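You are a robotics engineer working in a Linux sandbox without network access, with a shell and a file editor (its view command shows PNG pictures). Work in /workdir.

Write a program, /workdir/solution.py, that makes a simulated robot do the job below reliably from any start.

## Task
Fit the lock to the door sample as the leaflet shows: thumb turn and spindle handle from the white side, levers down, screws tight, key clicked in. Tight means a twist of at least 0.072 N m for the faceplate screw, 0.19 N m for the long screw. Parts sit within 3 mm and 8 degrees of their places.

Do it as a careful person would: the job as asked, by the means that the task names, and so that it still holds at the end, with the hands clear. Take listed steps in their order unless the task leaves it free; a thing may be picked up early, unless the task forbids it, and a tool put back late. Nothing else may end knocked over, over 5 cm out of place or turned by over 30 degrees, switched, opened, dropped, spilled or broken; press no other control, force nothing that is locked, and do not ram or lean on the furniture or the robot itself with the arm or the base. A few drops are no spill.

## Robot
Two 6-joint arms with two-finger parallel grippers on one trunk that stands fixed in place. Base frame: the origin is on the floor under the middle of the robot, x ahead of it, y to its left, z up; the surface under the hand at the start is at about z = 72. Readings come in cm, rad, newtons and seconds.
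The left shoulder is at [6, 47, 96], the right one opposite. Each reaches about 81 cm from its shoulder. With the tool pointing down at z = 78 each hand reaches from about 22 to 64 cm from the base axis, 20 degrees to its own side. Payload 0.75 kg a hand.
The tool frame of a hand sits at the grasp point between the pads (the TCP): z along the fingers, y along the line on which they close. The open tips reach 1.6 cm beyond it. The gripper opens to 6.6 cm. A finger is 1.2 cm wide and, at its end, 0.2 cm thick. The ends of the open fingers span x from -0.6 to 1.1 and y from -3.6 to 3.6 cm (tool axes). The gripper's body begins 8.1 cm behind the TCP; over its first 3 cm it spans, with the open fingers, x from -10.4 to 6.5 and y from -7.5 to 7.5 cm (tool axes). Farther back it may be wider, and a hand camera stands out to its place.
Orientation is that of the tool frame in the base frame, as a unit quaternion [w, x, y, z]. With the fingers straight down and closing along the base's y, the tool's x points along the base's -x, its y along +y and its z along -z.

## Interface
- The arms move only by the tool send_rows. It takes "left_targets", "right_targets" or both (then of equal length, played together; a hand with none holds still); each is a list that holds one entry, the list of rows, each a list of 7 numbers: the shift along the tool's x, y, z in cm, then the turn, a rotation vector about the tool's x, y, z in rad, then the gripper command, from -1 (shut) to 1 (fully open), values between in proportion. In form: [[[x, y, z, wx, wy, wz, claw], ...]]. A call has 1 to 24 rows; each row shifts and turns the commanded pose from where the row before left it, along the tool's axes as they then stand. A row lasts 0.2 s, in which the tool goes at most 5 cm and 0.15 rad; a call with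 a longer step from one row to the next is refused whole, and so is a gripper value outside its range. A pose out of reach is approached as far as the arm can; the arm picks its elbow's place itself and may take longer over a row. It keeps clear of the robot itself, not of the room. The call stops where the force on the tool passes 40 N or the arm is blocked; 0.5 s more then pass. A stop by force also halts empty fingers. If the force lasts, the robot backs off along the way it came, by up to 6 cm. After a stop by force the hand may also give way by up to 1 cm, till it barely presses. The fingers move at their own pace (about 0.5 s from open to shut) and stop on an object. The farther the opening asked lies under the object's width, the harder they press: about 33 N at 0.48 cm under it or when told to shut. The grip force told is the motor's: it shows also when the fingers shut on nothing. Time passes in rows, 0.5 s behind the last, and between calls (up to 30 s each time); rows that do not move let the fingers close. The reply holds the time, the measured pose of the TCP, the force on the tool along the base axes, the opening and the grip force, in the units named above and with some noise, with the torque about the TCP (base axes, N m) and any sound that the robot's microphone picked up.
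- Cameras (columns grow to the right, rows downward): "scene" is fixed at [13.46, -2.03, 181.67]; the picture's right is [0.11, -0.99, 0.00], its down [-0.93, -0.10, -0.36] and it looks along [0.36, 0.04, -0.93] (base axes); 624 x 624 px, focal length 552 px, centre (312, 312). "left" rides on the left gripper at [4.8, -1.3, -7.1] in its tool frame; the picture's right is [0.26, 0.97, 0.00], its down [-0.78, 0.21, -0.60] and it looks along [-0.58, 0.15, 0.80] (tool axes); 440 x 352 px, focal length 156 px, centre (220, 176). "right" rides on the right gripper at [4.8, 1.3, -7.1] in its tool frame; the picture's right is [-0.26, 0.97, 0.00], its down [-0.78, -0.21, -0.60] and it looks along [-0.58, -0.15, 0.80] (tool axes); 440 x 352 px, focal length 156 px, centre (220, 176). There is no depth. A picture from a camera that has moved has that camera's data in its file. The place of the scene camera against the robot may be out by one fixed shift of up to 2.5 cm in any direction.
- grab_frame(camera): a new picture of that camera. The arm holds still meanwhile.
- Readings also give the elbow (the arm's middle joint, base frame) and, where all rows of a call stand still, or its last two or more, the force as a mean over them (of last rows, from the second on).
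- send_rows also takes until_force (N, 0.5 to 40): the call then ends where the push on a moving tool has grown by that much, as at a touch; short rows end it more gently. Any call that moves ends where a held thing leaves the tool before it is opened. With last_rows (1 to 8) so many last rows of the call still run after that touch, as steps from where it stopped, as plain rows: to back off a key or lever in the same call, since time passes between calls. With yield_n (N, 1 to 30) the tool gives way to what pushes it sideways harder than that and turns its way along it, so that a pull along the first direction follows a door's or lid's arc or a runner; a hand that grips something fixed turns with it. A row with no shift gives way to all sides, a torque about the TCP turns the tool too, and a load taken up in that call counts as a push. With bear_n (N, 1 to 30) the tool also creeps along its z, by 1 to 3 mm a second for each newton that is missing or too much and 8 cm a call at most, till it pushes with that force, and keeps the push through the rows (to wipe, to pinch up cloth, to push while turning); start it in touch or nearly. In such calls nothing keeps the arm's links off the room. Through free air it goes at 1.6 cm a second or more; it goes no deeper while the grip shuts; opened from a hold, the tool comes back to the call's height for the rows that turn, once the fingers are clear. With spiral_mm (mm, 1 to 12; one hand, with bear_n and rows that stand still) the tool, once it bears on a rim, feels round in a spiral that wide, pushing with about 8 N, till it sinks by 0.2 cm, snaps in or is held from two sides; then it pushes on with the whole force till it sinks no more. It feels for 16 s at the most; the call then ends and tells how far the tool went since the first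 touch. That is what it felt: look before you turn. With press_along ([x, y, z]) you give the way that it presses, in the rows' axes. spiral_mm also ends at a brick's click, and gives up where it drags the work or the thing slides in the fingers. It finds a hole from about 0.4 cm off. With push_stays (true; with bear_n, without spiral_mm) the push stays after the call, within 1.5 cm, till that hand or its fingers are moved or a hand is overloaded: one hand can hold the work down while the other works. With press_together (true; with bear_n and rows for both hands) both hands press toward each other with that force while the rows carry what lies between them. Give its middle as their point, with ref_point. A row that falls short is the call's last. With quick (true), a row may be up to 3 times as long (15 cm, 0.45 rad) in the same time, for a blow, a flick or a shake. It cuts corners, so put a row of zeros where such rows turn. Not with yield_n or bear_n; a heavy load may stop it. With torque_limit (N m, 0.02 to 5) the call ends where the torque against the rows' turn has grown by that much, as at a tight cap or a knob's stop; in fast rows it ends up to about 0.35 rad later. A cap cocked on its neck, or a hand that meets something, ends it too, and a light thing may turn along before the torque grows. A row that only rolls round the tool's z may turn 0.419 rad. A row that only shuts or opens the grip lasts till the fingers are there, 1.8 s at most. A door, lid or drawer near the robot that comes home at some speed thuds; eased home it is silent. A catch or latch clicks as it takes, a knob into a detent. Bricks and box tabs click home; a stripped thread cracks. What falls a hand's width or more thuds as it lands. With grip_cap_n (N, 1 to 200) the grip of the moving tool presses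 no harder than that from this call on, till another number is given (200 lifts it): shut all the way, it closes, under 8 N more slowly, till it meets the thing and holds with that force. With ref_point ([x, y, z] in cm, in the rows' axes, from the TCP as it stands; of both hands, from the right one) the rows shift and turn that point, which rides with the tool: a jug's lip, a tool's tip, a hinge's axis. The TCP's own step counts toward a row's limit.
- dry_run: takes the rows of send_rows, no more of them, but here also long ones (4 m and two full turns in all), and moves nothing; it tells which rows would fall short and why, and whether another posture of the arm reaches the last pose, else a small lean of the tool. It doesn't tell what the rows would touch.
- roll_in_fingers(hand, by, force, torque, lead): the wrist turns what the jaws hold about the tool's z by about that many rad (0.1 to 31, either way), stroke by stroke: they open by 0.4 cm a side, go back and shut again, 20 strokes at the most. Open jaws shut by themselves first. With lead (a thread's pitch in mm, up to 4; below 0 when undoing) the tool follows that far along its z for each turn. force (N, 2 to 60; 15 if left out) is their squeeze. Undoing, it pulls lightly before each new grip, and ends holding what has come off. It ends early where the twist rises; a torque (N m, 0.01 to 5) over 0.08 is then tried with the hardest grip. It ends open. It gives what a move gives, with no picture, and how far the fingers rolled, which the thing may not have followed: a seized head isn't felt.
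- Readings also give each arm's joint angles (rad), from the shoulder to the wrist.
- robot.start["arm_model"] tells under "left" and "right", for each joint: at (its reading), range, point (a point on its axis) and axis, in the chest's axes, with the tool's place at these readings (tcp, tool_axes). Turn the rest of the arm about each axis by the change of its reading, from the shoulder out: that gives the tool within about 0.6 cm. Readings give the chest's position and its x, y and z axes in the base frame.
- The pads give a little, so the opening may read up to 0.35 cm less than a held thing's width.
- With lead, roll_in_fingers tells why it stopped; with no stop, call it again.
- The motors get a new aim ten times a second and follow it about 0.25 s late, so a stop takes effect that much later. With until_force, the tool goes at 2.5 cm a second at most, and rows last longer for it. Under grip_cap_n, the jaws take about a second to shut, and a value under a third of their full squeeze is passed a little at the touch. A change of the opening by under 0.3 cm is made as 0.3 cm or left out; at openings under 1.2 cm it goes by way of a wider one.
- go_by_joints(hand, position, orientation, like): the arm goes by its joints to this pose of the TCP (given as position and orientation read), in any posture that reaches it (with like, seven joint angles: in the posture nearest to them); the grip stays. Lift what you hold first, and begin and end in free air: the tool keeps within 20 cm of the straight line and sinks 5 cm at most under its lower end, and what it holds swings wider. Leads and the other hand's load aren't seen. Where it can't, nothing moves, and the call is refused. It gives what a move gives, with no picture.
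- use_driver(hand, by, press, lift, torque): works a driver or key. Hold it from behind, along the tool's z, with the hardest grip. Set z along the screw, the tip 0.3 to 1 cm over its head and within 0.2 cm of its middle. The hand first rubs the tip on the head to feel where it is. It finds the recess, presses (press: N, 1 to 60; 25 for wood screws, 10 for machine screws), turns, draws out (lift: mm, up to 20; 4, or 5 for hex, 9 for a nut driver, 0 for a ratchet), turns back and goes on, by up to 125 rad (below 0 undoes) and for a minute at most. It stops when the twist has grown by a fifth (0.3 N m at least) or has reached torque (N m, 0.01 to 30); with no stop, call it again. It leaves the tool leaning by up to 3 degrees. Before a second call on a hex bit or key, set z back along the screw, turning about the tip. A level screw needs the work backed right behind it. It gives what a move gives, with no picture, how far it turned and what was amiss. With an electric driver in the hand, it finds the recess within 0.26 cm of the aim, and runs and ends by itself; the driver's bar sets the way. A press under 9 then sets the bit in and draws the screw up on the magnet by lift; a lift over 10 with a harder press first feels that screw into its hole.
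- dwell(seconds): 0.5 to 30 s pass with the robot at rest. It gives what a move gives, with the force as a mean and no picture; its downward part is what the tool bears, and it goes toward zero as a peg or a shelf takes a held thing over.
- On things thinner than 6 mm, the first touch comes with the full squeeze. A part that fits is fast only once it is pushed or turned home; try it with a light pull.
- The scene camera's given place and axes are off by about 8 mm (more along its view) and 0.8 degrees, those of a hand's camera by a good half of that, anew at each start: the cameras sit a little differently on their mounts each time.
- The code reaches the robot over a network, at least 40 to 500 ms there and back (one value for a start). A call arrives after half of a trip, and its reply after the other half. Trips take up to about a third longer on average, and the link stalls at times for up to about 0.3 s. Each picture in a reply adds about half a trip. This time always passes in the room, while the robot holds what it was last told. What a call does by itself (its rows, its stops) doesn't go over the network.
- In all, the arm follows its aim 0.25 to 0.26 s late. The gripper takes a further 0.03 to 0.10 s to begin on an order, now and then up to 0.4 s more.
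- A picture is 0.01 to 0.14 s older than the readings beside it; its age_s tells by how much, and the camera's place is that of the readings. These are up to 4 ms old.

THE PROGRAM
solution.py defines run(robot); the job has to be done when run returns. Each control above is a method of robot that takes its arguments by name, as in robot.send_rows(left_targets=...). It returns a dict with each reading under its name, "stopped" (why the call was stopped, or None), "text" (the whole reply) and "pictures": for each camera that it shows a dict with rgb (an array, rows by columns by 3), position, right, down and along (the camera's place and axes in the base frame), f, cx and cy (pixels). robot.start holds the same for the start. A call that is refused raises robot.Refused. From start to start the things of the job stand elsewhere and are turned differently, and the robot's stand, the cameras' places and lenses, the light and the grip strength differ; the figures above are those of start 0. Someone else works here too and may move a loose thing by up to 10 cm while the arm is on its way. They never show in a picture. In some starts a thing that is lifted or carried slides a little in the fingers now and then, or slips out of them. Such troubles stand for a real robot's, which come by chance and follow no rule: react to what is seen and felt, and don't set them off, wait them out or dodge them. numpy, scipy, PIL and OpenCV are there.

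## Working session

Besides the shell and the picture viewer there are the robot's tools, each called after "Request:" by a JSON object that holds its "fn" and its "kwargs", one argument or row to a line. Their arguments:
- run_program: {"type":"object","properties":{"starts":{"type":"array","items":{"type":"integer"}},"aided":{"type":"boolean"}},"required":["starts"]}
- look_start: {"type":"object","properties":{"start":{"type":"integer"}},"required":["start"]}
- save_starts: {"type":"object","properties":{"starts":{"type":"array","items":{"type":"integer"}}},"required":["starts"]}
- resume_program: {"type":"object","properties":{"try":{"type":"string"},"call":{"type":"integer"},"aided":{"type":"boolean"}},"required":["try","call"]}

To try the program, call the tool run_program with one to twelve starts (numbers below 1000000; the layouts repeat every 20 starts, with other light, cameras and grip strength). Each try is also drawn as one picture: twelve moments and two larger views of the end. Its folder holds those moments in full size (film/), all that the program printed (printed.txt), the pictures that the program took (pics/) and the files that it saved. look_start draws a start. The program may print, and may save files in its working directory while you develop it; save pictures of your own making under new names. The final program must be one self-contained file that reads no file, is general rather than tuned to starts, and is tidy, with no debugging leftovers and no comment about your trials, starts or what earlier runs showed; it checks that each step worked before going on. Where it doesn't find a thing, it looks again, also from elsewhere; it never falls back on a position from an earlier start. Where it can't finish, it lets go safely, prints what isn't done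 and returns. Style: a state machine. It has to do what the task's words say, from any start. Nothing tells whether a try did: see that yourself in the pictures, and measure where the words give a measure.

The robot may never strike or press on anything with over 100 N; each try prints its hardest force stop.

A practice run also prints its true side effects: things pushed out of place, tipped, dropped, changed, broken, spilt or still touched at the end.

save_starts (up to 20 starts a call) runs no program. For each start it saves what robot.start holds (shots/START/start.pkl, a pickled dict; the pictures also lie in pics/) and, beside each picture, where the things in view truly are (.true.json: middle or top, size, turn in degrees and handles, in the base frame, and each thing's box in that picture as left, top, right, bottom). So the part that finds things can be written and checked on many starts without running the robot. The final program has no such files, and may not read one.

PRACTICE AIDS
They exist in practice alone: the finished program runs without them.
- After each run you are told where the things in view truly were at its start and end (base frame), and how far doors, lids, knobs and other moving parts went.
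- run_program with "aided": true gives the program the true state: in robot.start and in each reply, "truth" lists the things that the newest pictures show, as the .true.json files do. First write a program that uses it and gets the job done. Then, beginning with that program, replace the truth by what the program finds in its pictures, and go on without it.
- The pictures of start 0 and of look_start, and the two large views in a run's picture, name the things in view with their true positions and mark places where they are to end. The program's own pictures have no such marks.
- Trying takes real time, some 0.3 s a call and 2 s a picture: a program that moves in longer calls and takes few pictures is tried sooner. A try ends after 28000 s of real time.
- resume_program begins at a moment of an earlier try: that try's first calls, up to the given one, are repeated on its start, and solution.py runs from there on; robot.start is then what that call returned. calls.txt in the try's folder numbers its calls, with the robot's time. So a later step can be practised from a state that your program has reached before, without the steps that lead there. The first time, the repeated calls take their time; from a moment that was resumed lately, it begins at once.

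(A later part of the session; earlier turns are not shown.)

```bash
cd /workdir && cat src/40_vision.py src/45_search.py src/50_scene.py
```

```text
# ----------------------------------------------------------------------------
# Vision: fitting shapes to the edges of a picture.
# ----------------------------------------------------------------------------

def sharp(slope, around):
    """What is left of a slope beyond that around it: much of an outline, little of a gleam or shadow."""
    return 1.4 * (slope - np.clip(around, np.minimum(slope, 0), np.maximum(slope, 0)))


class Picture:
    """A picture, the pose of its camera, and the part of it that the fingers leave free."""
    TURNS, SPREADS = 16, (15, 9, 5, 3, 1)

    def __init__(self, data, camera):
        self.rgb = np.asarray(data["rgb"], np.float32)
        self.camera = camera
        self.f, self.centre = data["f"], np.array([data["cx"], data["cy"]]) - 0.5
        self.free = np.ones(self.rgb.shape[:2], bool)
        self.maps = {}

    @cached_property
    def channels(self):
        red, green, blue = cv2.split(self.rgb)
        return cv2.GaussianBlur(cv2.merge([(red + green + blue) / 3, 1.2 * (red - blue), 1.2 * (red - green)]), (0, 0), 0.6)

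    @cached_property
    def gain(self):
        return 130 / (cv2.GaussianBlur(self.channels[..., 0], (0, 0), 5) + 40)

    @cached_property
    def slopes(self):
        """To the right and downward, for each channel."""
        smooth = cv2.GaussianBlur(self.channels, (0, 0), 0.7)
        slopes = [cv2.Sobel(smooth, cv2.CV_32F, dx, 1 - dx, scale=0.125) * self.gain[..., None] for dx in (1, 0)]
        return np.array([cv2.split(sharp(slope, cv2.GaussianBlur(slope, (0, 0), 2))) for slope in slopes])

    @property
    def eye(self):
        return self.camera[:3, 3]

    def project(self, points):
        local = (points - self.eye) @ self.camera[:3, :3]
        depth = np.maximum(local[..., 2], 0.3)
        return self.centre + self.f * local[..., :2] / depth[..., None], depth

    def ray(self, pixel):
        return self.camera[:3, :3] @ np.r_[(np.asarray(pixel) - self.centre) / self.f, 1.0]

    def shows(self, pixels, border=3):
        height, width = self.free.shape
        u, v = np.round(pixels[..., 0]).astype(int), np.round(pixels[..., 1]).astype(int)
        inside = (u >= border) & (u < width - border) & (v >= border) & (v < height - border)
        return inside & self.free[np.clip(v, 0, height - 1), np.clip(u, 0, width - 1)]

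    def cover(self, points, margin):
        """Marks the hull of the points as hidden."""
        blind = np.zeros(self.free.shape, np.uint8)
        cv2.fillConvexPoly(blind, cv2.convexHull(self.project(points)[0].astype(np.int32)), 1)
        self.free &= cv2.dilate(blind, np.ones((2 * margin + 1,) * 2, np.uint8)) == 0

    @staticmethod
    def strength(slope, cue):
        """How much the channels' slopes across an edge look like the expected ones."""
        size = np.sqrt((slope ** 2).sum(0))
        signed = sum(channel * CUES[cue, i] for i, channel in enumerate(slope))
        return np.where(cue == ANY, size, np.maximum(1.2 * signed, 0.3 * size))

    def edge_maps(self, kind):
        """For a kind of edge, by cue and direction: how near such an edge is, at several spreads."""
        if kind not in self.maps:
            cue, sector = divmod(kind, self.TURNS)
            c, s = np.float32(turn(Z * 2 * np.pi * sector / self.TURNS)[:2, 0])
            across, along = self.slopes[0] * c + self.slopes[1] * s, self.slopes[1] * c - self.slopes[0] * s
            value = np.maximum(self.strength(across, cue) - np.sqrt((along ** 2).sum(0)) - 1, 0)
            peak = cv2.dilate(value, None)
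            value = value / (peak + 5) * value / (peak + 1e-3)
            value[~self.free] = value[[0, -1]] = value[:, [0, -1]] = 0.25
            value = (255 * value).astype(np.uint8)
            self.maps[kind] = [cv2.blur(cv2.dilate(value, np.ones((size, size))), (size, size)) for size in self.SPREADS]
        return self.maps[kind]

    def likeness(self, kinds, level, pixels):
        """How near each row of pixels lies to edges of their kinds, from 0 to 1."""
        height, width = self.free.shape
        u, v = (np.clip((pixels[..., i] + 0.5).astype(np.int32), 0, size - 1) for i, size in enumerate((width, height)))
        kinds, which = np.unique(kinds, return_inverse=True)
        maps = np.array([self.edge_maps(kind)[level] for kind in kinds])
        return maps.take((which * height + v) * width + u).mean(-1) / 255


class Sighting:
    """The edge points that a picture should show of a shape at a pose."""

    def __init__(self, picture, shape, where, solids=()):
        self.picture, self.origin = picture, where[:3, 3]
        rotation = where[:3, :3]
        rows, keep = shape.edges_from(place(inverse(where), picture.eye))
        points = place(where, rows[:, :3])
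        pixels, depth = picture.project(points)
        keep &= (depth > 1.5) & picture.shows(pixels)
        keep[keep] = ~hidden(picture.eye, points[keep], shape.solids_at(where) + list(solids))
        self.index = np.flatnonzero(keep)
        rows, self.points, self.pixels = rows[keep], points[keep], pixels[keep]
        ahead = (np.eye(3)[:2] * picture.f - (self.pixels - picture.centre)[..., None] * Z) / depth[keep, None, None]
        ahead = ahead @ picture.camera[:3, :3].T
        self.flow = np.concatenate([ahead, np.cross((self.points - self.origin)[:, None], ahead)], 2)
        tangent = np.einsum("nij,nj->ni", ahead, rows[:, 3:6] @ rotation.T)
        outward = np.einsum("nij,nj->ni", ahead, rows[:, 6:9] @ rotation.T)
        self.normals = unit(tangent[:, ::-1] * [1, -1])
        self.normals[(self.normals * outward).sum(1) < 0] *= -1
        self.cues = rows[:, 9].astype(int)
        self.weights = rows[:, 10] * np.minimum(np.linalg.norm(tangent, axis=1) * rows[:, 11] / 3, 1.5)
        self.across = np.einsum("ni,nij->nj", self.normals, self.flow)

    def sample(self, count):
        """So many of the points, chosen by weight, and their kinds of edge."""
        share = np.cumsum(self.weights) / self.weights.sum()
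        chosen = np.searchsorted(share, (np.arange(count) + 0.5) / count)
        angles = np.arctan2(self.normals[chosen, 1], self.normals[chosen, 0])
        sectors = np.round(angles / (2 * np.pi) * Picture.TURNS).astype(int) % Picture.TURNS
        sectors = np.where(self.cues[chosen] == ANY, sectors % (Picture.TURNS // 2), sectors)
        return chosen, self.cues[chosen] * Picture.TURNS + sectors

    def search(self, covariance, count):
        """The steps within the covariance that best lay the points on edges, best first."""
        chosen, kinds = self.sample(200)
        flow, across = self.flow[chosen].reshape(-1, 6), self.across[chosen]
        prior, metric = np.linalg.inv(covariance), across.T @ across / len(across)
        steps = np.vstack([np.zeros(6), RANDOM.normal(size=(5000, 6)) @ np.linalg.cholesky(covariance).T * 1.2])
        reach = np.sqrt(np.trace(metric @ covariance))
        for level, spread in enumerate(Picture.SPREADS):
            if spread > 2 * reach + 3:
                continue
            for _ in range(2):
                pixels = self.pixels[chosen] + (steps @ flow.T).reshape(len(steps), -1, 2)
                score = self.picture.likeness(kinds, level, pixels) - 0.002 * ((steps @ prior) * steps).sum(1)
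                best = self.distinct(steps[np.argsort(-score)[:600]], metric, 0.3 * spread, 100)
                scatter = np.linalg.cholesky(np.linalg.inv(prior * 4 + metric * 6 / (0.5 * spread + 0.5) ** 2))
                steps = np.vstack([best, np.repeat(best, 2000 // len(best), 0)])
                steps[len(best):] += RANDOM.normal(size=(len(steps) - len(best), 6)) @ scatter.T
        return self.distinct(best, metric, 1.5, count)

    @staticmethod
    def distinct(steps, metric, apart, count):
        """The first steps that differ from each other by so many pixels."""
        inner = steps @ metric @ steps.T
        near = np.diag(inner)[:, None] + np.diag(inner) - 2 * inner < apart ** 2
        left, taken = np.ones(len(steps), bool), []
        while left.any() and len(taken) < count:
            taken.append(left.argmax())
            left &= ~near[taken[-1]]
        return steps[taken]

    def measure(self, reach):
        """For each point: how far off the nearest fitting edge is, in pixels, and how clear."""
        offsets = np.arange(-reach - 3, reach + 3.01, 0.5)
        line = self.pixels[:, None] + offsets[:, None] * self.normals[:, None]
        side = (self.normals[:, ::-1] * [1, -1])[:, None]
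        profile = sum(cv2.remap(self.picture.channels, (line + k * side).astype(np.float32), None, cv2.INTER_CUBIC,
                                borderMode=cv2.BORDER_REPLICATE) for k in (-1, 0, 1)) / 3
        u, v = np.round(self.pixels).astype(int).T
        slope = (profile[:, 2:] - profile[:, :-2]) * self.picture.gain[v, u, None, None]
        slope = 0.75 * sharp(slope[:, 4:-4], (slope[:, :-8] + slope[:, 8:]) / 2)
        value = Picture.strength(np.moveaxis(slope, 2, 0), self.cues[:, None])
        before, here, after = value[:, :-2], value[:, 1:-1], value[:, 2:]
        offsets = offsets[6:-6]
        merit = np.where((here > before) & (here >= after), here, 0) * np.exp(-0.5 * (offsets / (0.6 * reach)) ** 2)
        rows, best = np.arange(len(value)), merit.argmax(1)
        before, here, after = before[rows, best], here[rows, best], after[rows, best]
        offset = offsets[best] + np.clip(0.25 * (after - before) / (2 * here - before - after + 1e-6), -0.3, 0.3)
        clarity = np.where(merit[rows, best] > 0, here ** 2 / (here ** 2 + 36), 0)
        return offset, clarity


class Fit:
    """Where each picture shows a shape, how surely, and the share of its edges that they show there."""

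    def __init__(self, poses, covariance, support=0.0, extent=0.0):
        self.poses, self.covariance, self.support, self.extent = poses, covariance, support, extent

    def steps(self, guess):
        return np.concatenate([difference(where, guess) for where in self.poses])


class Fitting:
    """The search for a shape in pictures of one moment. Each has its own pose of the shape, as its
    camera may be off; the covariance of the steps from the guess to these poses ties them together."""

    def __init__(self, pictures, solids, shape, guess, covariance):
        self.pictures, self.shape, self.guess = pictures, shape, guess
        outline = shape.balls(guess)[:, :3]
        self.solids = [in_front(picture.eye, outline, others, 4) for picture, others in zip(pictures, solids)]
        self.start, self.prior = Fit([guess] * len(pictures), covariance), np.linalg.inv(covariance)

    def sighting(self, fit, i):
        return Sighting(self.pictures[i], self.shape, fit.poses[i], self.solids[i])

    def merit(self, fit):
        step = fit.steps(self.guess)
        return fit.support - 0.003 * step @ self.prior @ step / len(self.pictures)

    def refine(self, fit, step, used):
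        """Moves a fit by a step and draws it onto the nearest edges of the pictures that are used."""
        for reach in (4, 3, 2, 2):
            fit = Fit([nudged(*pair) for pair in zip(fit.poses, step.reshape(-1, 6))], fit.covariance)
            sightings = [(i, self.sighting(fit, i)) for i in used]
            sightings = [(i, sighting) for i, sighting in sightings if sighting.weights.sum() > 3]
            if not sightings:
                return self.start
            offset, clarity = np.hstack([sighting.measure(reach) for _, sighting in sightings])
            weights = np.hstack([sighting.weights for _, sighting in sightings])
            across = np.vstack([np.kron(np.eye(len(fit.poses))[i], sighting.across) for i, sighting in sightings])
            step, back = 0 * step, -fit.steps(self.guess)
            for scale in (0.5, 0.35, 0.25, 0.25):
                agreement = 1 / (1 + ((offset - across @ step) / (scale * reach)) ** 2)
                weighted = across.T * (weights * clarity * agreement)
                covariance = np.linalg.inv(weighted @ across + self.prior)
                step = covariance @ (weighted @ offset + self.prior @ back)
        found = clarity * np.exp(-0.5 * ((offset - across @ step) / 0.8) ** 2)
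        return Fit([nudged(*pair) for pair in zip(fit.poses, step.reshape(-1, 6))], covariance,
                   np.average(found, weights=weights), weights.sum())

    def leads(self, fit, i, covariance, count):
        """Steps from a fit, within the covariance, that lay the shape on edges of one picture."""
        sighting, own = self.sighting(fit, i), slice(6 * i, 6 * i + 6)
        if sighting.weights.sum() <= 3:
            return []
        steps = sighting.search(covariance[own, own], count)
        return steps @ np.linalg.solve(covariance[own, own], covariance[own])

    def best(self):
        every, still = range(len(self.pictures)), np.zeros(len(self.prior))
        fits = [self.refine(self.start, still, every)]
        for i in every:
            for step in self.leads(self.start, i, self.start.covariance, 3):
                fit = self.refine(self.start, step, [i])
                for j in set(every) - {i}:
                    fit = self.refine(fit, next(iter(self.leads(fit, j, 2 * fit.covariance, 1)), still), every)
                fits.append(fit)
        best = max(fits, key=self.merit)
        for i in every:
            if np.abs(self.sighting(best, i).across @ difference(best.poses[i], self.guess)).max(initial=0) > 6:
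                fits += [self.refine(best, step, every) for step in self.leads(best, i, 0.1 * self.start.covariance, 3)]
        return max(fits, key=self.merit)


# ----------------------------------------------------------------------------
# Search: where on the bench a shape stands, by its colours and then by its edges.
# ----------------------------------------------------------------------------

def lattice(low, high, step):
    xs, ys = (np.arange(a, b + step / 2, step) for a, b in zip(low, high))
    return np.stack([*np.meshgrid(xs, ys, indexing="ij"), np.zeros((len(xs), len(ys)))], 2)


def ramp(value, none, full):
    return np.clip((value - none) / (full - none), 0, 1)


def colours(picture):
    """How much each pixel looks like each of the COLOURS, judged against the wood of the bench."""
    tones = -np.diff(np.log(cv2.GaussianBlur(picture.rgb, (0, 0), 0.7) + 10))
    pixels, _ = picture.project(lattice((34, 20), (66, 46), 1) * [1, np.sign(picture.eye[1]), 1] + BENCH * Z)
    u, v = pixels[picture.shows(pixels)].astype(int).T
    redness, yellowness = np.moveaxis(tones - np.median(np.vstack([(0.18, 0.22), tones[v, u]]), 0), 2, 0)
    red, green = ramp(redness - 0.4 * yellowness, 0.27, 0.47), ramp(redness, -0.29, -0.52)
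    yellow = ramp(yellowness - 1.2 * redness, 0.13, 0.3) * (1 - green)
    grey = ramp(np.maximum(redness / 0.15, yellowness / 0.21), -0.2, -0.5) * (1 - green)
    return np.dstack([np.maximum(1 - grey - yellow - red - green, 0), grey, yellow, red, green]).astype(np.float32)


class Search:
    """Pictures of the whole bench, less what the known solids take up or hide."""
    GRAIN, MARGIN = 0.5, 60
    PLACES = lattice((22, -62), (96, 62), GRAIN)

    def __init__(self, pictures, solids):
        self.pictures, self.solids, self.charts = pictures, solids, {}
        self.colours = [colours(picture) for picture in pictures]

    def chart(self, height):
        """The colours of all places at a height over the bench, by the pictures that show them."""
        if height not in self.charts:
            points, total, weights = self.PLACES + (BENCH + height) * Z, 0.02, 0.1
            for picture, tones in zip(self.pictures, self.colours):
                pixels, _ = picture.project(points)
                shown = picture.shows(pixels)
                shown[shown] = ~hidden(picture.eye, points[shown], self.solids, inset=-0.5)
                seen = np.zeros((*shown.shape, len(COLOURS)), np.float32)
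                seen[shown] = tones[tuple(np.round(pixels[shown][:, ::-1]).astype(int).T)]
                seen[..., 1:] = 0.4 * seen[..., 1:] + 0.6 * cv2.dilate(seen[..., 1:], None)
                weight = (shown * 900 / ((points - picture.eye) ** 2).sum(2))[..., None]
                total, weights = total + weight * seen, weights + weight
            chart = cv2.GaussianBlur((total / weights).astype(np.float32), (0, 0), 0.7)
            self.charts[height] = [np.pad(layer, self.MARGIN, constant_values=0.2) for layer in np.moveaxis(chart, 2, 0)]
        return self.charts[height]

    def match(self, spots, angle):
        """For each place, how well the spots of every colour fit there when turned by an angle."""
        rows, columns = self.PLACES.shape[:2]
        corners = np.round(spots[:, :2] @ turn(angle * Z)[:2, :2].T / self.GRAIN).astype(int) + self.MARGIN
        layers = np.array([self.chart(round(2 * height) / 2)[int(colour)][i:i + rows, j:j + columns]
                           for (i, j), (height, colour) in zip(corners, spots[:, 2:])])
        return np.prod([layers[spots[:, 3] == colour].mean(0) + 0.05 for colour in set(spots[:, 3])], 0)

    def leads(self, shape, stance, swing):
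        """Merits and poses at which the shape's colours show, with wood around them. A stance is a pose
        over the origin, from which the shape may be turned by the swing either way."""
        spots = np.column_stack([place(stance, shape.spots[:, :3]), shape.spots[:, 3]])
        around = lattice((-25, -25), (25, 25), self.GRAIN).reshape(-1, 3) + spots[:, 2].min() * Z
        around = around[np.abs(gaps(around[:, None], 0, shape.solids_at(stance)) - 1.5) < 0.25]
        around = np.pad(RANDOM.permutation(around)[:40], ((0, 0), (0, 1)))
        middle, angles = spots.mean(0) * [1, 1, 0, 0], np.arange(-swing, swing + 1, 6) * DEG
        merits = np.array([self.match(spots - middle, angle) * self.match(around - middle, angle) for angle in angles])
        merits *= self.PLACES[..., 0] > BENCH_EDGE
        for _ in range(6):
            k, i, j = np.unravel_index(merits.argmax(), merits.shape)
            yield merits[k, i, j], pose(self.PLACES[i, j] + BENCH * Z, turn(angles[k] * Z)) @ shifted(stance, -middle[:3])
            merits[np.cos(angles - angles[k]) > 0.9, max(i - 6, 0):i + 7, max(j - 6, 0):j + 7] = 0

    def confirm(self, shape, where, covariance, apart):
        """The shape's fit to the two pictures that show most of it; they may disagree by `apart`."""
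        pictures = sorted(self.pictures, key=lambda picture: -Sighting(picture, shape, where, self.solids).weights.sum())
        covariance = np.tile(covariance, (2, 2)) + np.kron(np.eye(2), apart)
        return Fitting(pictures[:2], [self.solids] * 2, shape, where, covariance).best()

    def find(self, guises, apart):
        """The pose at which both colours and edges of one of the guises fit best, if they do."""
        leads = [(merit, where, shape) for shape, stances, swing in guises if len(self.pictures) > 1
                 for stance in stances for merit, where in self.leads(shape, stance, swing)]
        leads.sort(key=lambda lead: -lead[0])
        best, found = 0, None
        for merit, where, shape in leads[:6 * len(guises)]:
            if merit < max(0.5 * leads[0][0], 0.1, best / 0.8):
                break
            size = 0.3 + 0.03 * np.ptp(shape.spots[:, :3], axis=0).max()
            fit = self.confirm(shape, where, doubt([size, size, 0.05], [1, 1, 6]), apart)
            if fit.support + 0.2 * merit > max(0.6, shape.LEAST + 0.1) and merit * fit.support ** 2 > best:
                step = fit.steps(where).reshape(2, 6).mean(0)
                best, found = merit * fit.support ** 2, nudged(where, step * [1, 1, 0, 0, 0, 1])
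        for picture in self.pictures:
            picture.maps.clear()
        return found


# ----------------------------------------------------------------------------
# The scene: a tree of frames whose errors one Kalman filter keeps track of.
# ----------------------------------------------------------------------------

def both(rotation):
    return np.kron(np.eye(2), rotation)


class Frame:
    """A pose relative to a parent frame; its error is a step in the parent's axes."""

    def __init__(self, scene, parent, local, covariance):
        self.scene, self.parent, self.local = scene, parent, local
        self.slot = scene.enrol(self, covariance)

    @property
    def pose(self):
        return self.local if self.parent is None else self.parent.pose @ self.local

    def inherited(self, parent):
        """The parent's axes, and how the errors of the scene move this frame by way of that parent."""
        if parent is None:
            return np.eye(3), np.zeros((6, len(self.scene.covariance)))
        above = parent.pose
        return above[:3, :3], carry(self.pose[:3, 3] - above[:3, 3]) @ parent.effect()

    def own_effect(self):
        return np.eye(6)

    def effect(self, against=None):
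        """How the errors of the scene move this frame, in base axes; or move it against another."""
        rotation, result = self.inherited(self.parent)
        result[:, self.slot] += both(rotation) @ self.own_effect()
        return result if against is None else result - self.inherited(against)[1]

    def spread(self, against=None):
        effect = self.effect(against)
        return effect @ self.scene.covariance @ effect.T

    def correct(self, step):
        self.local = nudged(self.local, step)

    def loosen(self, covariance):
        """Adds doubt, given in the frame's own axes."""
        turned = both(self.local[:3, :3])
        self.scene.covariance[self.slot, self.slot] += turned @ covariance @ turned.T

    def reset(self, parent, local, covariance):
        """Forgets all that was known of the frame."""
        self.parent, self.local = parent, local
        self.scene.covariance[self.slot] = self.scene.covariance[:, self.slot] = 0
        self.loosen(covariance)

    def hand_to(self, parent):
        """From now on the frame moves with another parent."""
        rotation, inherited = self.inherited(parent)
        change = np.eye(len(self.scene.covariance))
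        change[self.slot] = both(rotation.T) @ (self.effect() - inherited)
        self.scene.covariance = change @ self.scene.covariance @ change.T
        self.local, self.parent = self.pose if parent is None else inverse(parent.pose) @ self.pose, parent


class Thing(Frame):
    """A frame with a shape. Its play is how it may shift unnoticed, as a covariance in its own axes."""

    def __init__(self, scene, name, shape):
        super().__init__(scene, None, np.eye(4), doubt(0, 0))
        self.name, self.shape, self.known, self.play = name, shape, False, None

    @property
    def borne(self):
        return [frame for frame in self.scene.frames if frame.parent is self]

    def outline(self, count=24):
        points = self.shape.balls(self.pose)[:, :3]
        return points[::max(1, len(points) // count)]

    def solids(self):
        return self.shape.solids_at(self.pose) if self.known else []


class Scene:
    def __init__(self):
        self.frames, self.arms, self.covariance = [], [], np.zeros((0, 0))
        self.clicks = 0             # how many clicks and snaps have been heard
        self.snapped = False        # whether a snap has been heard, and no pop since
        self.floor = BENCH + 23     # the arms stay above it; it is lowered once all things are found

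    def enrol(self, frame, covariance):
        slot = slice(len(self.covariance), len(self.covariance) + 6)
        self.covariance = np.pad(self.covariance, (0, 6))
        self.covariance[slot, slot] = covariance
        self.frames.append(frame)
        return slot

    def solids(self, without=()):
        return [solid for frame in self.frames if isinstance(frame, Thing) and frame not in without
                for solid in frame.solids()]

    def update(self, effect, prior, step, posterior):
        """Takes in that the errors' effect, which had the prior, is now this step with the posterior."""
        gain = self.covariance @ effect.T @ np.linalg.inv(prior)
        self.covariance -= gain @ (prior - posterior) @ gain.T
        self.covariance = (self.covariance + self.covariance.T) / 2
        for frame in self.frames:
            frame.correct(gain[frame.slot] @ step)

    def tie(self, frame, against, where, covariance):
        """Takes in that a frame lies at a pose, as seen from another, within a covariance in base axes."""
        effect = frame.effect(against)
        spread = effect @ self.covariance @ effect.T
        self.update(effect, spread + covariance, difference(where, frame.pose), np.zeros((6, 6)))

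    def fit(self, views, thing, extra=np.zeros((6, 6))):
        """Fits a thing to the arms' pictures near to where it is believed to be; returns also the prior."""
        effect = np.vstack([thing.effect(arm.camera) for arm in views])
        spread = (effect @ self.covariance @ effect.T + np.kron(np.eye(len(views)), doubt(0.015, 0.08))
                  + np.tile(extra, (len(views), len(views))))
        for arm, picture in views.items():
            picture.camera = arm.camera.pose
        solids = [self.solids(without=[thing]) + arm.other.solids() for arm in views]
        return Fitting(list(views.values()), solids, thing.shape, thing.pose, spread).best(), effect, spread

    def sight(self, views, thing):
        """Learns from a picture of one arm or both where a thing is, also if it has shifted;
        tells whether they showed it."""
        fit, effect, spread = self.fit(views, thing)
        if thing.play is not None and fit.support < 0.78:
            turned = both(thing.pose[:3, :3])
            shift, _, wider = self.fit(views, thing, turned @ thing.play @ turned.T)
            step = shift.steps(thing.pose)
            rarity = min(0.07 + 0.02 * step @ np.linalg.solve(wider, step), 0.2 if fit.support > thing.shape.LEAST else 0.1)
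            if shift.support > max(fit.support + rarity, thing.shape.LEAST):
                thing.loosen(thing.play)
                fit, spread = shift, wider
        step = fit.steps(thing.pose)
        unmoved = thing.parent is None and step @ np.linalg.solve(spread, step) < 6
        seen = fit.support >= thing.shape.LEAST - 0.08 * unmoved and fit.extent >= 5
        if seen:
            self.update(effect, spread, step, fit.covariance)
        return seen
```

```bash
cd /workdir && cat src/55_kinematics.py src/58_arm.py
```

```text
# ----------------------------------------------------------------------------
# Kinematics of one arm, for whole arrays of postures at once.
# ----------------------------------------------------------------------------

UPPER_ARM, FOREARM, HAND = np.array([6.0, 0.0, 30.0]), 30.0, 19.98
TOOL_AXES = np.array([[0, 0, 1.0], [0, 1, 0], [-1, 0, 0]])
LOWEST = np.array([-2.9, -1.6, 0.34, -2.95, -1.74, -2.95])
HIGHEST = np.array([2.9, 1.21, 2.75, 2.95, 1.9, 2.95])


def spin(axis, angles):
    """Rotations about one of the three axes."""
    result = np.zeros(np.shape(angles) + (3, 3))
    i, j = (axis + 1) % 3, (axis + 2) % 3
    result[..., axis, axis] = 1
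    result[..., i, i] = result[..., j, j] = np.cos(angles)
    result[..., j, i] = np.sin(angles)
    result[..., i, j] = -result[..., j, i]
    return result


def chain(sense, joints):
    """Tool pose against the shoulder, and each joint's axis and pivot. The left arm's sense is -1."""
    waist, shoulder, elbow, roll, pitch, twist = np.moveaxis(np.asarray(joints, float), -1, 0)
    base = spin(2, sense * waist)
    upper = base @ spin(1, shoulder)
    fore = upper @ spin(1, elbow - np.pi / 2) @ spin(0, sense * roll)
    hand = fore @ spin(1, pitch) @ spin(0, sense * twist)
    bend = upper @ UPPER_ARM
    wrist = bend + FOREARM * fore[..., 0]
    tool = np.zeros(base.shape[:-2] + (4, 4))
    tool[..., :3, :3], tool[..., :3, 3], tool[..., 3, 3] = hand @ TOOL_AXES, wrist + HAND * hand[..., 0], 1
    pivots = np.stack([0 * bend, 0 * bend, bend, wrist, wrist, wrist], -2)
    return tool, np.stack([sense * base[..., 2], base[..., 1], base[..., 1],
                           sense * fore[..., 0], fore[..., 1], sense * hand[..., 0]], -2), pivots


def jacobian(sense, joints):
    tool, directions, pivots = chain(sense, joints)
    return np.vstack([np.cross(directions, tool[:3, 3] - pivots).T, directions.T])


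def postures(sense, tool):
    """The two sets of joint angles, wrist bent either way, for tool poses; NaN where out of reach."""
    x, y, z = np.moveaxis(tool[..., :3, 3] - HAND * tool[..., :3, 2], -1, 0)
    upper, lean = np.linalg.norm(UPPER_ARM), np.arctan2(UPPER_ARM[0], UPPER_ARM[2])
    cosine = (x * x + y * y + z * z - upper ** 2 - FOREARM ** 2) / (2 * upper * FOREARM)
    bend = np.arccos(np.where(np.abs(cosine) <= 1, cosine, np.nan))
    rise = np.arctan2(z, np.hypot(x, y)) + np.arctan2(FOREARM * np.sin(bend), upper + FOREARM * np.cos(bend))
    waist, shoulder, elbow = np.arctan2(y, x), np.pi / 2 - lean - rise, bend + lean
    wrist = np.swapaxes(spin(2, waist) @ spin(1, shoulder + elbow - np.pi / 2), -1, -2) @ tool[..., :3, :3] @ TOOL_AXES.T
    return np.array([np.stack([sense * waist, shoulder, elbow,
                               sense * np.arctan2(way * wrist[..., 1, 0], -way * wrist[..., 2, 0]),
                               way * np.arccos(np.clip(wrist[..., 0, 0], -1, 1)),
                               sense * np.arctan2(way * wrist[..., 0, 1], way * wrist[..., 0, 2])], -1)
                     for way in (1, -1)])


def leeway(joints):
    """How far the joints are from their nearest limit; below zero beyond it or out of reach."""
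    return np.nan_to_num(np.minimum(joints - LOWEST, HIGHEST - joints).min(-1), nan=-1.0)


def ease(joints):
    """A merit for postures that are far from the limits, the straight wrist and a twisted forearm."""
    return (8 * np.minimum(leeway(joints), 0.35) + 4 * np.minimum(np.abs(joints[..., 4]), 0.4)
            - 0.15 * np.abs(joints[..., 3]) - 0.1 * np.abs(joints[..., 5]))


def gaps(centres, radii, solids):
    """The least gap between sets of balls and the solids."""
    sets = centres.reshape(-1, *centres.shape[-2:]).astype(np.float32)
    result = np.full(len(sets), np.inf)
    if solids:
        frames = np.array([solid[0] for solid in solids], np.float32)
        halves = np.array([solid[1] for solid in solids], np.float32).T[..., None]
        across = frames[:, :3, :3].transpose(2, 0, 1)
        middles = (across * frames[:, :3, 3]).sum(2, keepdims=True)
        count = 1500 // sets.shape[1] + 1
        for first in range(0, len(sets), count):
            batch = sets[first:first + count]
            beyond = np.abs(across @ batch.reshape(-1, 3).T - middles) - halves
            distance = np.sqrt((np.maximum(beyond, 0) ** 2).sum(0)) + np.minimum(beyond.max(0), 0)
            result[first:first + count] = (distance.min(0).reshape(batch.shape[:2]) - radii).min(1)
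    return result.reshape(centres.shape[:-2])


# ----------------------------------------------------------------------------
# One arm: its calibration, its ways through free air and its closed-loop moves.
# ----------------------------------------------------------------------------

class Trouble(Exception):
    """A step did not go as planned."""


class Links(Frame):
    """The chain from shoulder to tool; its error is each joint's offset from its reading."""

    def __init__(self, scene, base, sense):
        super().__init__(scene, base, np.eye(4), np.eye(6) * (1.8 * DEG) ** 2)
        self.sense, self.readings, self.offsets = sense, np.zeros(6), np.zeros(6)

    def own_effect(self):
        return jacobian(self.sense, self.readings + self.offsets)

    def correct(self, step):
        self.offsets = self.offsets + step
        self.local = chain(self.sense, self.readings + self.offsets)[0]


class Friction:
    """Learns by how much each joint's aim must lead it: sag + way * drag."""
    SCATTER = np.array([0.9, 1.5, 2.2, 3, 2.5, 4]) * 1e-3
    SAG_DOUBT, DRAG_DOUBT = np.array([1, 7, 6, 8, 6, 5]) * 1e-3, np.array([0.6, 2.5, 1.2, 1, 1, 1]) * 1e-3

    def __init__(self):
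        self.sag = np.array([0, -13, -3, 0, 0, 0]) * 1e-3
        self.usual = np.array([2.3, 14.5, 7, 2.5, 3, 2]) * 1e-3
        self.drag, self.covariance = self.usual, np.zeros((6, 2, 2))
        self.forget(1.0)

    def forget(self, share):
        self.drag = self.drag + share * (self.usual - self.drag)
        self.covariance *= 1 - share
        self.covariance[:, 0, 0] += share * self.SAG_DOUBT ** 2
        self.covariance[:, 1, 1] += share * self.DRAG_DOUBT ** 2

    def lead(self, ways):
        return self.sag + ways * self.drag

    def learn(self, lags, moved, ways):
        """A joint that moved shows its lead; one that stuck shows only that it needs more."""
        short = np.clip(1.5e-3 - moved * ways, 0, 2.5e-3)
        pattern = np.column_stack([np.ones(6), ways]) * (ways != 0)[:, None]
        cross = np.einsum("jab,jb->ja", self.covariance, pattern)
        sigma = np.sqrt((cross * pattern).sum(1) + self.SCATTER ** 2)
        excess = np.clip((ways * (lags - self.lead(ways)) - short) / sigma, -3, 3)
        beyond = np.sqrt(2 / np.pi) / erfcx(excess / np.sqrt(2))
        surprise, told = np.where(short > 0, [beyond, beyond * (beyond - excess)], [excess, np.ones(6)])
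        gain = cross / sigma[:, None]
        self.sag = self.sag + gain[:, 0] * surprise * ways
        self.drag = np.clip(self.drag + gain[:, 1] * surprise * ways, 0.3 * self.usual, 1.6 * self.usual)
        self.covariance -= told[:, None, None] * gain[:, :, None] * gain[:, None]


class Arm:
    STIFFNESS = np.array([43, 265, 227, 30, 100, 10.0])    # N m / rad
    LEVERS = np.array([60, 55, 40, 14, 22, 10.0])          # about how far the hand goes per rad
    SLACK = doubt(0.07, 0.15, lever=(0, 0, 10))            # what the calibration cannot explain
    SUBSETS = [np.flatnonzero(mask >> np.arange(6) & 1) for mask in range(64)]
    FIXTURES = [(pose((-1, 0, 41)), np.array([18.5, 70, 41.5]), False)]

    def __init__(self, robot, scene, name):
        self.robot, self.scene, self.name = robot, scene, name
        self.sense = -1 if name == "left" else 1
        self.shoulder = pose((6, -47 * self.sense, 96))
        self.base = Frame(scene, None, self.shoulder, doubt(0.4, 0.5))
        self.links = Links(scene, self.base, self.sense)
        self.tool = Frame(scene, self.links, np.eye(4), self.SLACK)
        self.friction, self.claw, self.load, self.backing = Friction(), 1.0, None, None
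        self.read(robot.start)
        self.command, self.aim, self.target = self.measured, self.joints, self.joints
        self.ways = np.zeros(6)
        data = robot.start["pictures"][name]
        view = pose(data["position"], axes(data["along"], data["right"]))
        self.camera = Frame(scene, self.tool, inverse(self.measured) @ view, doubt(0.4, 0.4))
        self.lens = data
        scene.arms.append(self)

    @property
    def other(self):
        return next(arm for arm in self.scene.arms if arm is not self)

    @property
    def joints(self):
        return self.links.readings

    @property
    def holds(self):
        return self.opening > max(self.load.taken["width"] - 0.6, 0.08)

    # Readings

    def read(self, reply):
        w, x, y, z = reply[self.name + "_orientation"]
        self.measured = pose(reply[self.name + "_position"], Rotation.from_quat([x, y, z, w]).as_matrix())
        self.opening = reply[self.name + "_grip_width"]
        self.force = np.array(reply.get(self.name + "_mean force", reply[self.name + "_contact_force"]))
        self.torque = np.array(reply[self.name + "_ft_torque"])
        joints = np.delete(reply[self.name + "_joint angles"], 2)
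        trust = np.repeat([0.12, 0.7], 3)
        miss = trust * difference(self.measured, self.shoulder @ chain(self.sense, joints)[0])
        effect = trust[:, None] * jacobian(self.sense, joints)
        joints = joints + np.linalg.solve(effect.T @ effect + np.eye(6), effect.T @ miss)
        way = np.abs(joints - self.joints).sum()
        self.links.readings = joints
        self.links.correct(0)
        if way > 0.004:
            self.fade(np.exp(-way / 0.8))
            self.friction.forget(min(0.3 * way + way ** 2, 1.0))

    def fade(self, kept):
        """What was learnt of the slack holds only near the posture where it was seen."""
        slot, covariance = self.tool.slot, self.scene.covariance
        covariance[slot] *= kept
        covariance[:, slot] *= kept
        covariance[slot, slot] += (1 - kept ** 2) * self.SLACK
        self.tool.local = between(np.eye(4), self.tool.local, kept)

    def call(self, method, **arguments):
        reply = method(**arguments)
        for arm in self.scene.arms:
            arm.read(reply)
        return self.listen(reply)

    def listen(self, reply):
        for sound in re.findall(r"\b(click|snap|pop)", reply["text"]):
            self.scene.clicks += sound != "pop"
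            if sound != "click":
                self.scene.snapped = sound == "snap"
        return reply

    def look(self):
        return self.masked(self.listen(self.robot.grab_frame(camera=self.name))["pictures"][self.name])

    def masked(self, data):
        picture = Picture(data, self.camera.pose)
        for side in (-1, 1):
            picture.cover(place(self.tool.pose, finger_hull(self.opening, side)), 2)
        return picture

    # Postures

    def solve(self, tools):
        """Both sets of joint readings at which the tool truly has these poses."""
        return postures(self.sense, inverse(self.base.pose) @ tools @ inverse(self.tool.local)) - self.links.offsets

    def nearest(self, tool, joints):
        options = self.solve(tool)
        options[:, 3::2] = (options[:, 3::2] - joints[3::2] + np.pi) % (2 * np.pi) + joints[3::2] - np.pi
        return options[np.argmin(np.nan_to_num(np.abs(options - joints).sum(1)))]

    def balls(self, joints, opening=None, laden=True):
        """Centres and radii of balls that fill out the arm and its load."""
        tool, _, pivots = chain(self.sense, joints + self.links.offsets)
        shares = np.linspace(0, 1, 6)[:, None]
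        centres = [hands(tool, self.opening if opening is None else opening),
                   pivots[..., 2:3, :] * (1 - shares) + pivots[..., 3:4, :] * shares]
        radii = [HAND_RADII, np.full(6, 4.0)]
        if laden and self.load is not None:
            balls = self.load.shape.balls(self.load.local)
            centres.append(place(tool, balls[:, :3]))
            radii.append(balls[:, 3])
        return place(self.base.pose, np.concatenate(centres, -2)), np.concatenate(radii)

    def solids(self):
        centres, radii = self.balls(self.joints, laden=False)
        return [(pose(centre, self.tool.pose[:3, :3]), np.full(3, 0.75 * radius), False)
                for centre, radius in zip(centres, radii)]

    def span(self, point):
        return np.linalg.norm(flat(point - self.shoulder[:3, 3]), axis=-1)

    def clearance(self, joints, without=(), opening=None, laden=True, alone=False, coming=()):
        """The least gap that the arm leaves in each posture to the bench, the things and the other arm,
        also in the postures that this is coming to."""
        centres, radii = self.balls(joints, opening, laden)
        gap = np.minimum(gaps(centres, radii, self.scene.solids([self.load, *without]) + self.FIXTURES),
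                         (centres[..., 2] - radii).min(-1) - self.scene.floor)
        if alone:
            return gap
        for posture in (self.other.joints, *coming):
            others, their_radii = self.other.balls(posture, laden=False)
            apart = (cdist(centres.reshape(-1, 3), others) - their_radii).min(1).reshape(centres.shape[:-1])
            gap = np.minimum(gap, (apart - radii).min(-1) - 0.5)
        return gap

    def route(self, goal, tilt=180, margin=2.5):
        """Postures that lead to a goal through free air, with the load tilted by no more than asked."""
        start = self.joints
        ends = np.array([start, goal])
        allowed = np.minimum(self.clearance(ends) - 0.3, margin)
        if leeway(goal) < -0.1 or allowed[1] < -1:
            raise Trouble(f"something is in the {self.name} arm's way")
        up = chain(self.sense, start)[0][2, :3]

        def clear(joints):
            away = np.abs((joints[:, None] - ends) * self.LEVERS).sum(2)
            upright = chain(self.sense, joints)[0][:, 2, :3] @ up >= np.cos(min(tilt, 180) * DEG) - 1e-9
            return upright & (self.clearance(joints) > np.minimum((allowed + 0.08 * away).min(1), margin))

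        def free(a, b):
            return clear(np.linspace(a, b, int(np.abs((b - a) * self.LEVERS).sum() / 2.5) + 3)).all()

        if free(start, goal):
            return [goal]
        samples = start + np.clip(RANDOM.uniform(-0.3, 1.3, (500, 1)), 0, 1) * (goal - start)
        samples += RANDOM.uniform(0, 1, (500, 1)) * (RANDOM.normal(size=(500, 6)) * [0.3, 0.3, 0.4, 0.4, 0.4, 0.4]
                                                  + [0, -0.6, 0.1, 0, 0.2, 0])
        samples = samples[leeway(samples) > 0]
        nodes = np.vstack([ends, samples[clear(samples)][:120]])
        lengths, checked = cdist(nodes * self.LEVERS, nodes * self.LEVERS) ** 1.2 + 8, set()
        for _ in range(600):
            distances, before = dijkstra(lengths, indices=0, return_predecessors=True)
            if np.isinf(distances[1]):
                break
            path = [1]
            while path[0]:
                path.insert(0, before[path[0]])
            for a, b in zip(path, path[1:]):
                if (a, b) not in checked and not free(nodes[a], nodes[b]):
                    lengths[a, b] = lengths[b, a] = 0
                    break
                checked.add((a, b))
            else:
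                return list(nodes[path[1:]])
        return None

    def vantage(self, points, direction, distance, coming=()):
        """A posture from which the camera sees the points from about that direction and distance."""
        count, middle = 3000, np.mean(points, 0)
        picture = self.masked(self.lens)
        wander = np.linspace(0, 1, count)[:, None]
        views = unit(unit(direction) + 0.45 * wander * RANDOM.normal(size=(count, 3)))
        ranges = distance * (1 + wander * RANDOM.uniform(size=(count, 1)))
        sides = unit(np.cross(views, RANDOM.normal(size=(count, 3))))
        cameras = np.tile(np.eye(4), (count, 1, 1))
        aside = spin(1, RANDOM.normal(size=count) * 0.2) @ spin(0, RANDOM.uniform(-0.65, -0.2, count))
        cameras[:, :3, :3] = np.stack([sides, np.cross(views, sides), views], 2) @ aside
        cameras[:, :3, 3] = middle - views * ranges
        local = (points - cameras[:, None, :3, 3]) @ cameras[:, :3, :3]
        pixels = picture.centre + picture.f * local[..., :2] / np.maximum(local[..., 2:], 0.1)
        shown = np.mean([picture.shows(pixels + [0, shift], 15) for shift in (0, 15)], (0, 2))
        joints = self.solve(cameras @ inverse(self.camera.local))
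        cost = (8 * (1 - shown) + 3 * np.linalg.norm(views - unit(direction), axis=1) + 2 * ranges[:, 0] / distance
                + 0.008 * np.abs((joints - self.joints) * self.LEVERS).sum(-1) + 0.15 * np.abs(joints[..., 3]))
        cost[(leeway(joints) < 0.03) | (np.abs(joints[..., 4]) < 0.2)] = np.inf
        cost, joints, free = cost.ravel(), joints.reshape(-1, 6), []
        order = np.argsort(cost)[:np.isfinite(cost).sum()]
        while len(order) and len(free) < 25:
            free += list(order[:200][self.clearance(joints[order[:200]], coming=coming) > 2.2][:25])
            order = order[200:]
        if not free:
            raise Trouble(f"the {self.name} arm finds no place to look from")
        solids = self.other.solids()
        return joints[min(free, key=lambda i: cost[i] + 8 * hidden(cameras[i % count, :3, 3], points, solids).mean())]

    # Moves

    def rows_to(self, aims, pace):
        """Rows that lead the aim through these joint angles, easing off at both ends unless the arm drags far behind."""
        path, marks = np.array([self.aim, *aims]), [0.0]
        for start, end in zip(path, path[1:]):
            tools = chain(self.sense, np.linspace(start, end, 5))[0]
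            motion = np.array([difference(b, a) for a, b in zip(tools, tools[1:])])
            marks.append(marks[-1] + max(4 * np.linalg.norm(motion[:, :3], axis=1).max(), 1e-3,
                                         4 * np.linalg.norm(motion[:, 3:], axis=1).max() / 0.03,
                                         np.abs(end - start).max() / 0.035))
        stops, lag = [0.0], np.abs((self.aim - self.joints) * self.LEVERS).max()
        while stops[-1] < marks[-1]:
            done, left = stops[-1], marks[-1] - stops[-1]
            eased = max(min(0.5 + 0.7 * done, 0.15 + 0.55 * left), lag - 4.5)
            stops.append(min(done + min(pace, eased), marks[-1]))
        stops = sorted({*stops[1:], *np.array(marks[1:])[np.diff(marks) > 2 * pace]})
        aims = np.column_stack([np.interp(stops, marks, angles) for angles in path.T])
        rows = []
        for tool in self.shoulder @ chain(self.sense, aims)[0]:
            change = inverse(self.command) @ tool
            shift, twist = change[:3, 3].round(2), turn_vector(change[:3, :3]).round(4)
            self.command = self.command @ pose(shift, turn(twist))
            rows.append([*shift.tolist(), *twist.tolist(), self.claw])
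        self.aim = path[-1]
        return rows

    def send(self, rows):
        for first in range(0, len(rows), 24):
            reply = self.call(self.robot.send_rows, **{self.name + "_targets": [rows[first:first + 24]]})
            if reply["stopped"] or "out of reach" in reply["text"]:
                self.rest()
                if reply["stopped"]:
                    raise Trouble(reply["stopped"])
                return

    def rest(self):
        """Sets the aim to where the arm is; so it is known again after a move that was cut short."""
        self.target, self.ways = self.joints, np.zeros(6)
        self.aim = self.joints + self.friction.sag + self.give(self.joints)
        self.command = self.shoulder @ chain(self.sense, self.aim)[0]
        x, y, z, w = Rotation.from_matrix(self.command[:3, :3]).as_quat().tolist()
        goal = dict(hand=self.name, position=self.command[:3, 3].tolist(), orientation=[w, x, y, z],
                    like=np.insert(self.aim, 2, 0).tolist())
        try:
            self.call(self.robot.go_by_joints, **goal)
        except self.robot.Refused:
            self.other.relax()
            self.call(self.robot.go_by_joints, **goal)

    def give(self, joints, force=np.zeros(3)):
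        """How far the soft joints yield when the tool bears its load and pushes with a force."""
        effect = jacobian(self.sense, joints)
        torques = force @ effect[:3]
        if self.load is not None:
            lever = chain(self.sense, joints)[0][:3, :3] @ place(self.load.local, self.load.centre)
            torques = torques + self.load.weight * (carry(lever) @ effect)[2]
        return torques / 100 / self.STIFFNESS

    def follow(self, targets, pace=4.0, force=np.zeros(3), free=True):
        """Leads the joints through these readings, the tool pushing with a force."""
        before, aims = self.joints, []
        for target in targets:
            step = target - self.target
            self.ways = np.where(np.abs(step) > 0.004 * np.abs(step).max(), np.sign(step), self.ways)
            is_long = np.abs(step * self.LEVERS).sum() > 5
            for stop in ([target - 0.98 * step, target] if is_long else [target]):
                aims.append(stop + self.friction.lead(self.ways) + self.give(stop, force))
            self.target = target
        self.send(self.rows_to(aims, pace))
        if free:
            self.friction.learn(self.aim - self.joints - self.give(self.joints), self.joints - before, self.ways)

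    def travel(self, goal, pace=4.0, tilt=180):
        for _ in range(4):
            route = self.route(goal, tilt) or self.route(goal, 2 * tilt) or self.route(goal, margin=1.5)
            if route is None:
                break
            self.follow(route, pace)
            if np.abs(self.joints - goal).max() < 0.1:
                return
            self.rest()
        raise Trouble(f"the {self.name} arm finds no free way")

    def track(self, tools):
        """The joint readings along tool poses, going on from the last target."""
        targets = [self.target]
        for tool in tools:
            targets.append(self.nearest(tool, targets[-1]))
            if leeway(targets[-1]) < -0.04:
                raise Trouble(f"the {self.name} arm cannot reach that far")
        return targets[1:]

    def line(self, goal, pace=1.5, free=True):
        """Moves the tool straight to a pose."""
        start, self.target = self.tool.pose, self.joints
        step = difference(goal, start)
        count = int(max(np.linalg.norm(step[:3]), 25 * np.linalg.norm(step[3:])) / pace) + 1
        self.follow(self.track([between(start, goal, (i + 1) / count) for i in range(count)]), free=free)

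    def settle(self, goal, tolerance, tries=10, free=True):
        """Brings the tool to a pose within a covariance, each time by the joints that spoil the least."""
        weight = np.linalg.cholesky(np.linalg.inv(tolerance)).T
        for _ in range(tries):
            miss = weight @ difference(goal, self.tool.pose)
            if np.linalg.norm(miss) < 1:
                return True
            effect = weight @ self.tool.effect()[:, self.links.slot]
            noise = ((effect * Friction.SCATTER) ** 2).sum(0)
            options = []
            for subset in self.SUBSETS[1:]:
                part, step = effect[:, subset], np.zeros(6)
                step[subset] = np.linalg.solve(part.T @ part + 200 * np.eye(len(subset)), part.T @ miss)
                options.append((((miss - effect @ step) ** 2).sum() + noise[subset].sum(), step))
            step = min(options, key=lambda option: option[0])[1]
            self.target, self.ways = self.joints, np.zeros(6)
            self.follow([self.joints + step], free=free)
        return np.linalg.norm(weight @ difference(goal, self.tool.pose)) < 1

    def lean(self, goal, way, force=np.zeros(3)):
        """Aims the tool at a pose that it nears along a way, to push with a force there.
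        On a level way, a joint that has run on too far is led back."""
        before, target = self.track([shifted(goal, -0.1 * way), goal])
        astray = (np.abs(target - self.joints) * self.LEVERS > 0.2) & (abs(way[2]) < 0.5)
        self.target = np.where(astray, self.joints, before)
        self.follow([target], force=force, free=False)

    def haul(self, goal, limit, stride=0.8, force=np.zeros(3)):
        """Moves the tool straight to a pose against a load, by a force up to a limit; returns the way left."""
        way = unit(goal[:3, 3] - self.tool.pose[:3, 3])
        for _ in range(70):
            left = way @ difference(goal, self.tool.pose)[:3]
            if left < 0.15 or force @ way > limit:
                break
            stop = shifted(goal, -way * max(left - stride, 0))
            self.lean(stop, way, force)
            miss = difference(stop, self.tool.pose)[:3]
            force = force + 1.5 * miss + 1.5 * way * np.clip(miss @ way / min(left, stride), -1, 1)
        return left

    def back_off(self, way=3.5):
        self.line(self.tool.pose @ pose(-way * Z))

    def relax(self, force=np.zeros(3)):
        """Leaves the tool where it is, pushing with no more than a force."""
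        self.target, self.ways = self.joints, np.zeros(6)
        self.follow([self.joints], pace=1.5, force=force, free=False)

    def grip(self, opening):
        self.claw = float(np.clip(opening / 3.3 - 1, -1, 1))
        self.send([[0, 0, 0, 0, 0, 0, self.claw]] * 2)
        return self.opening
```

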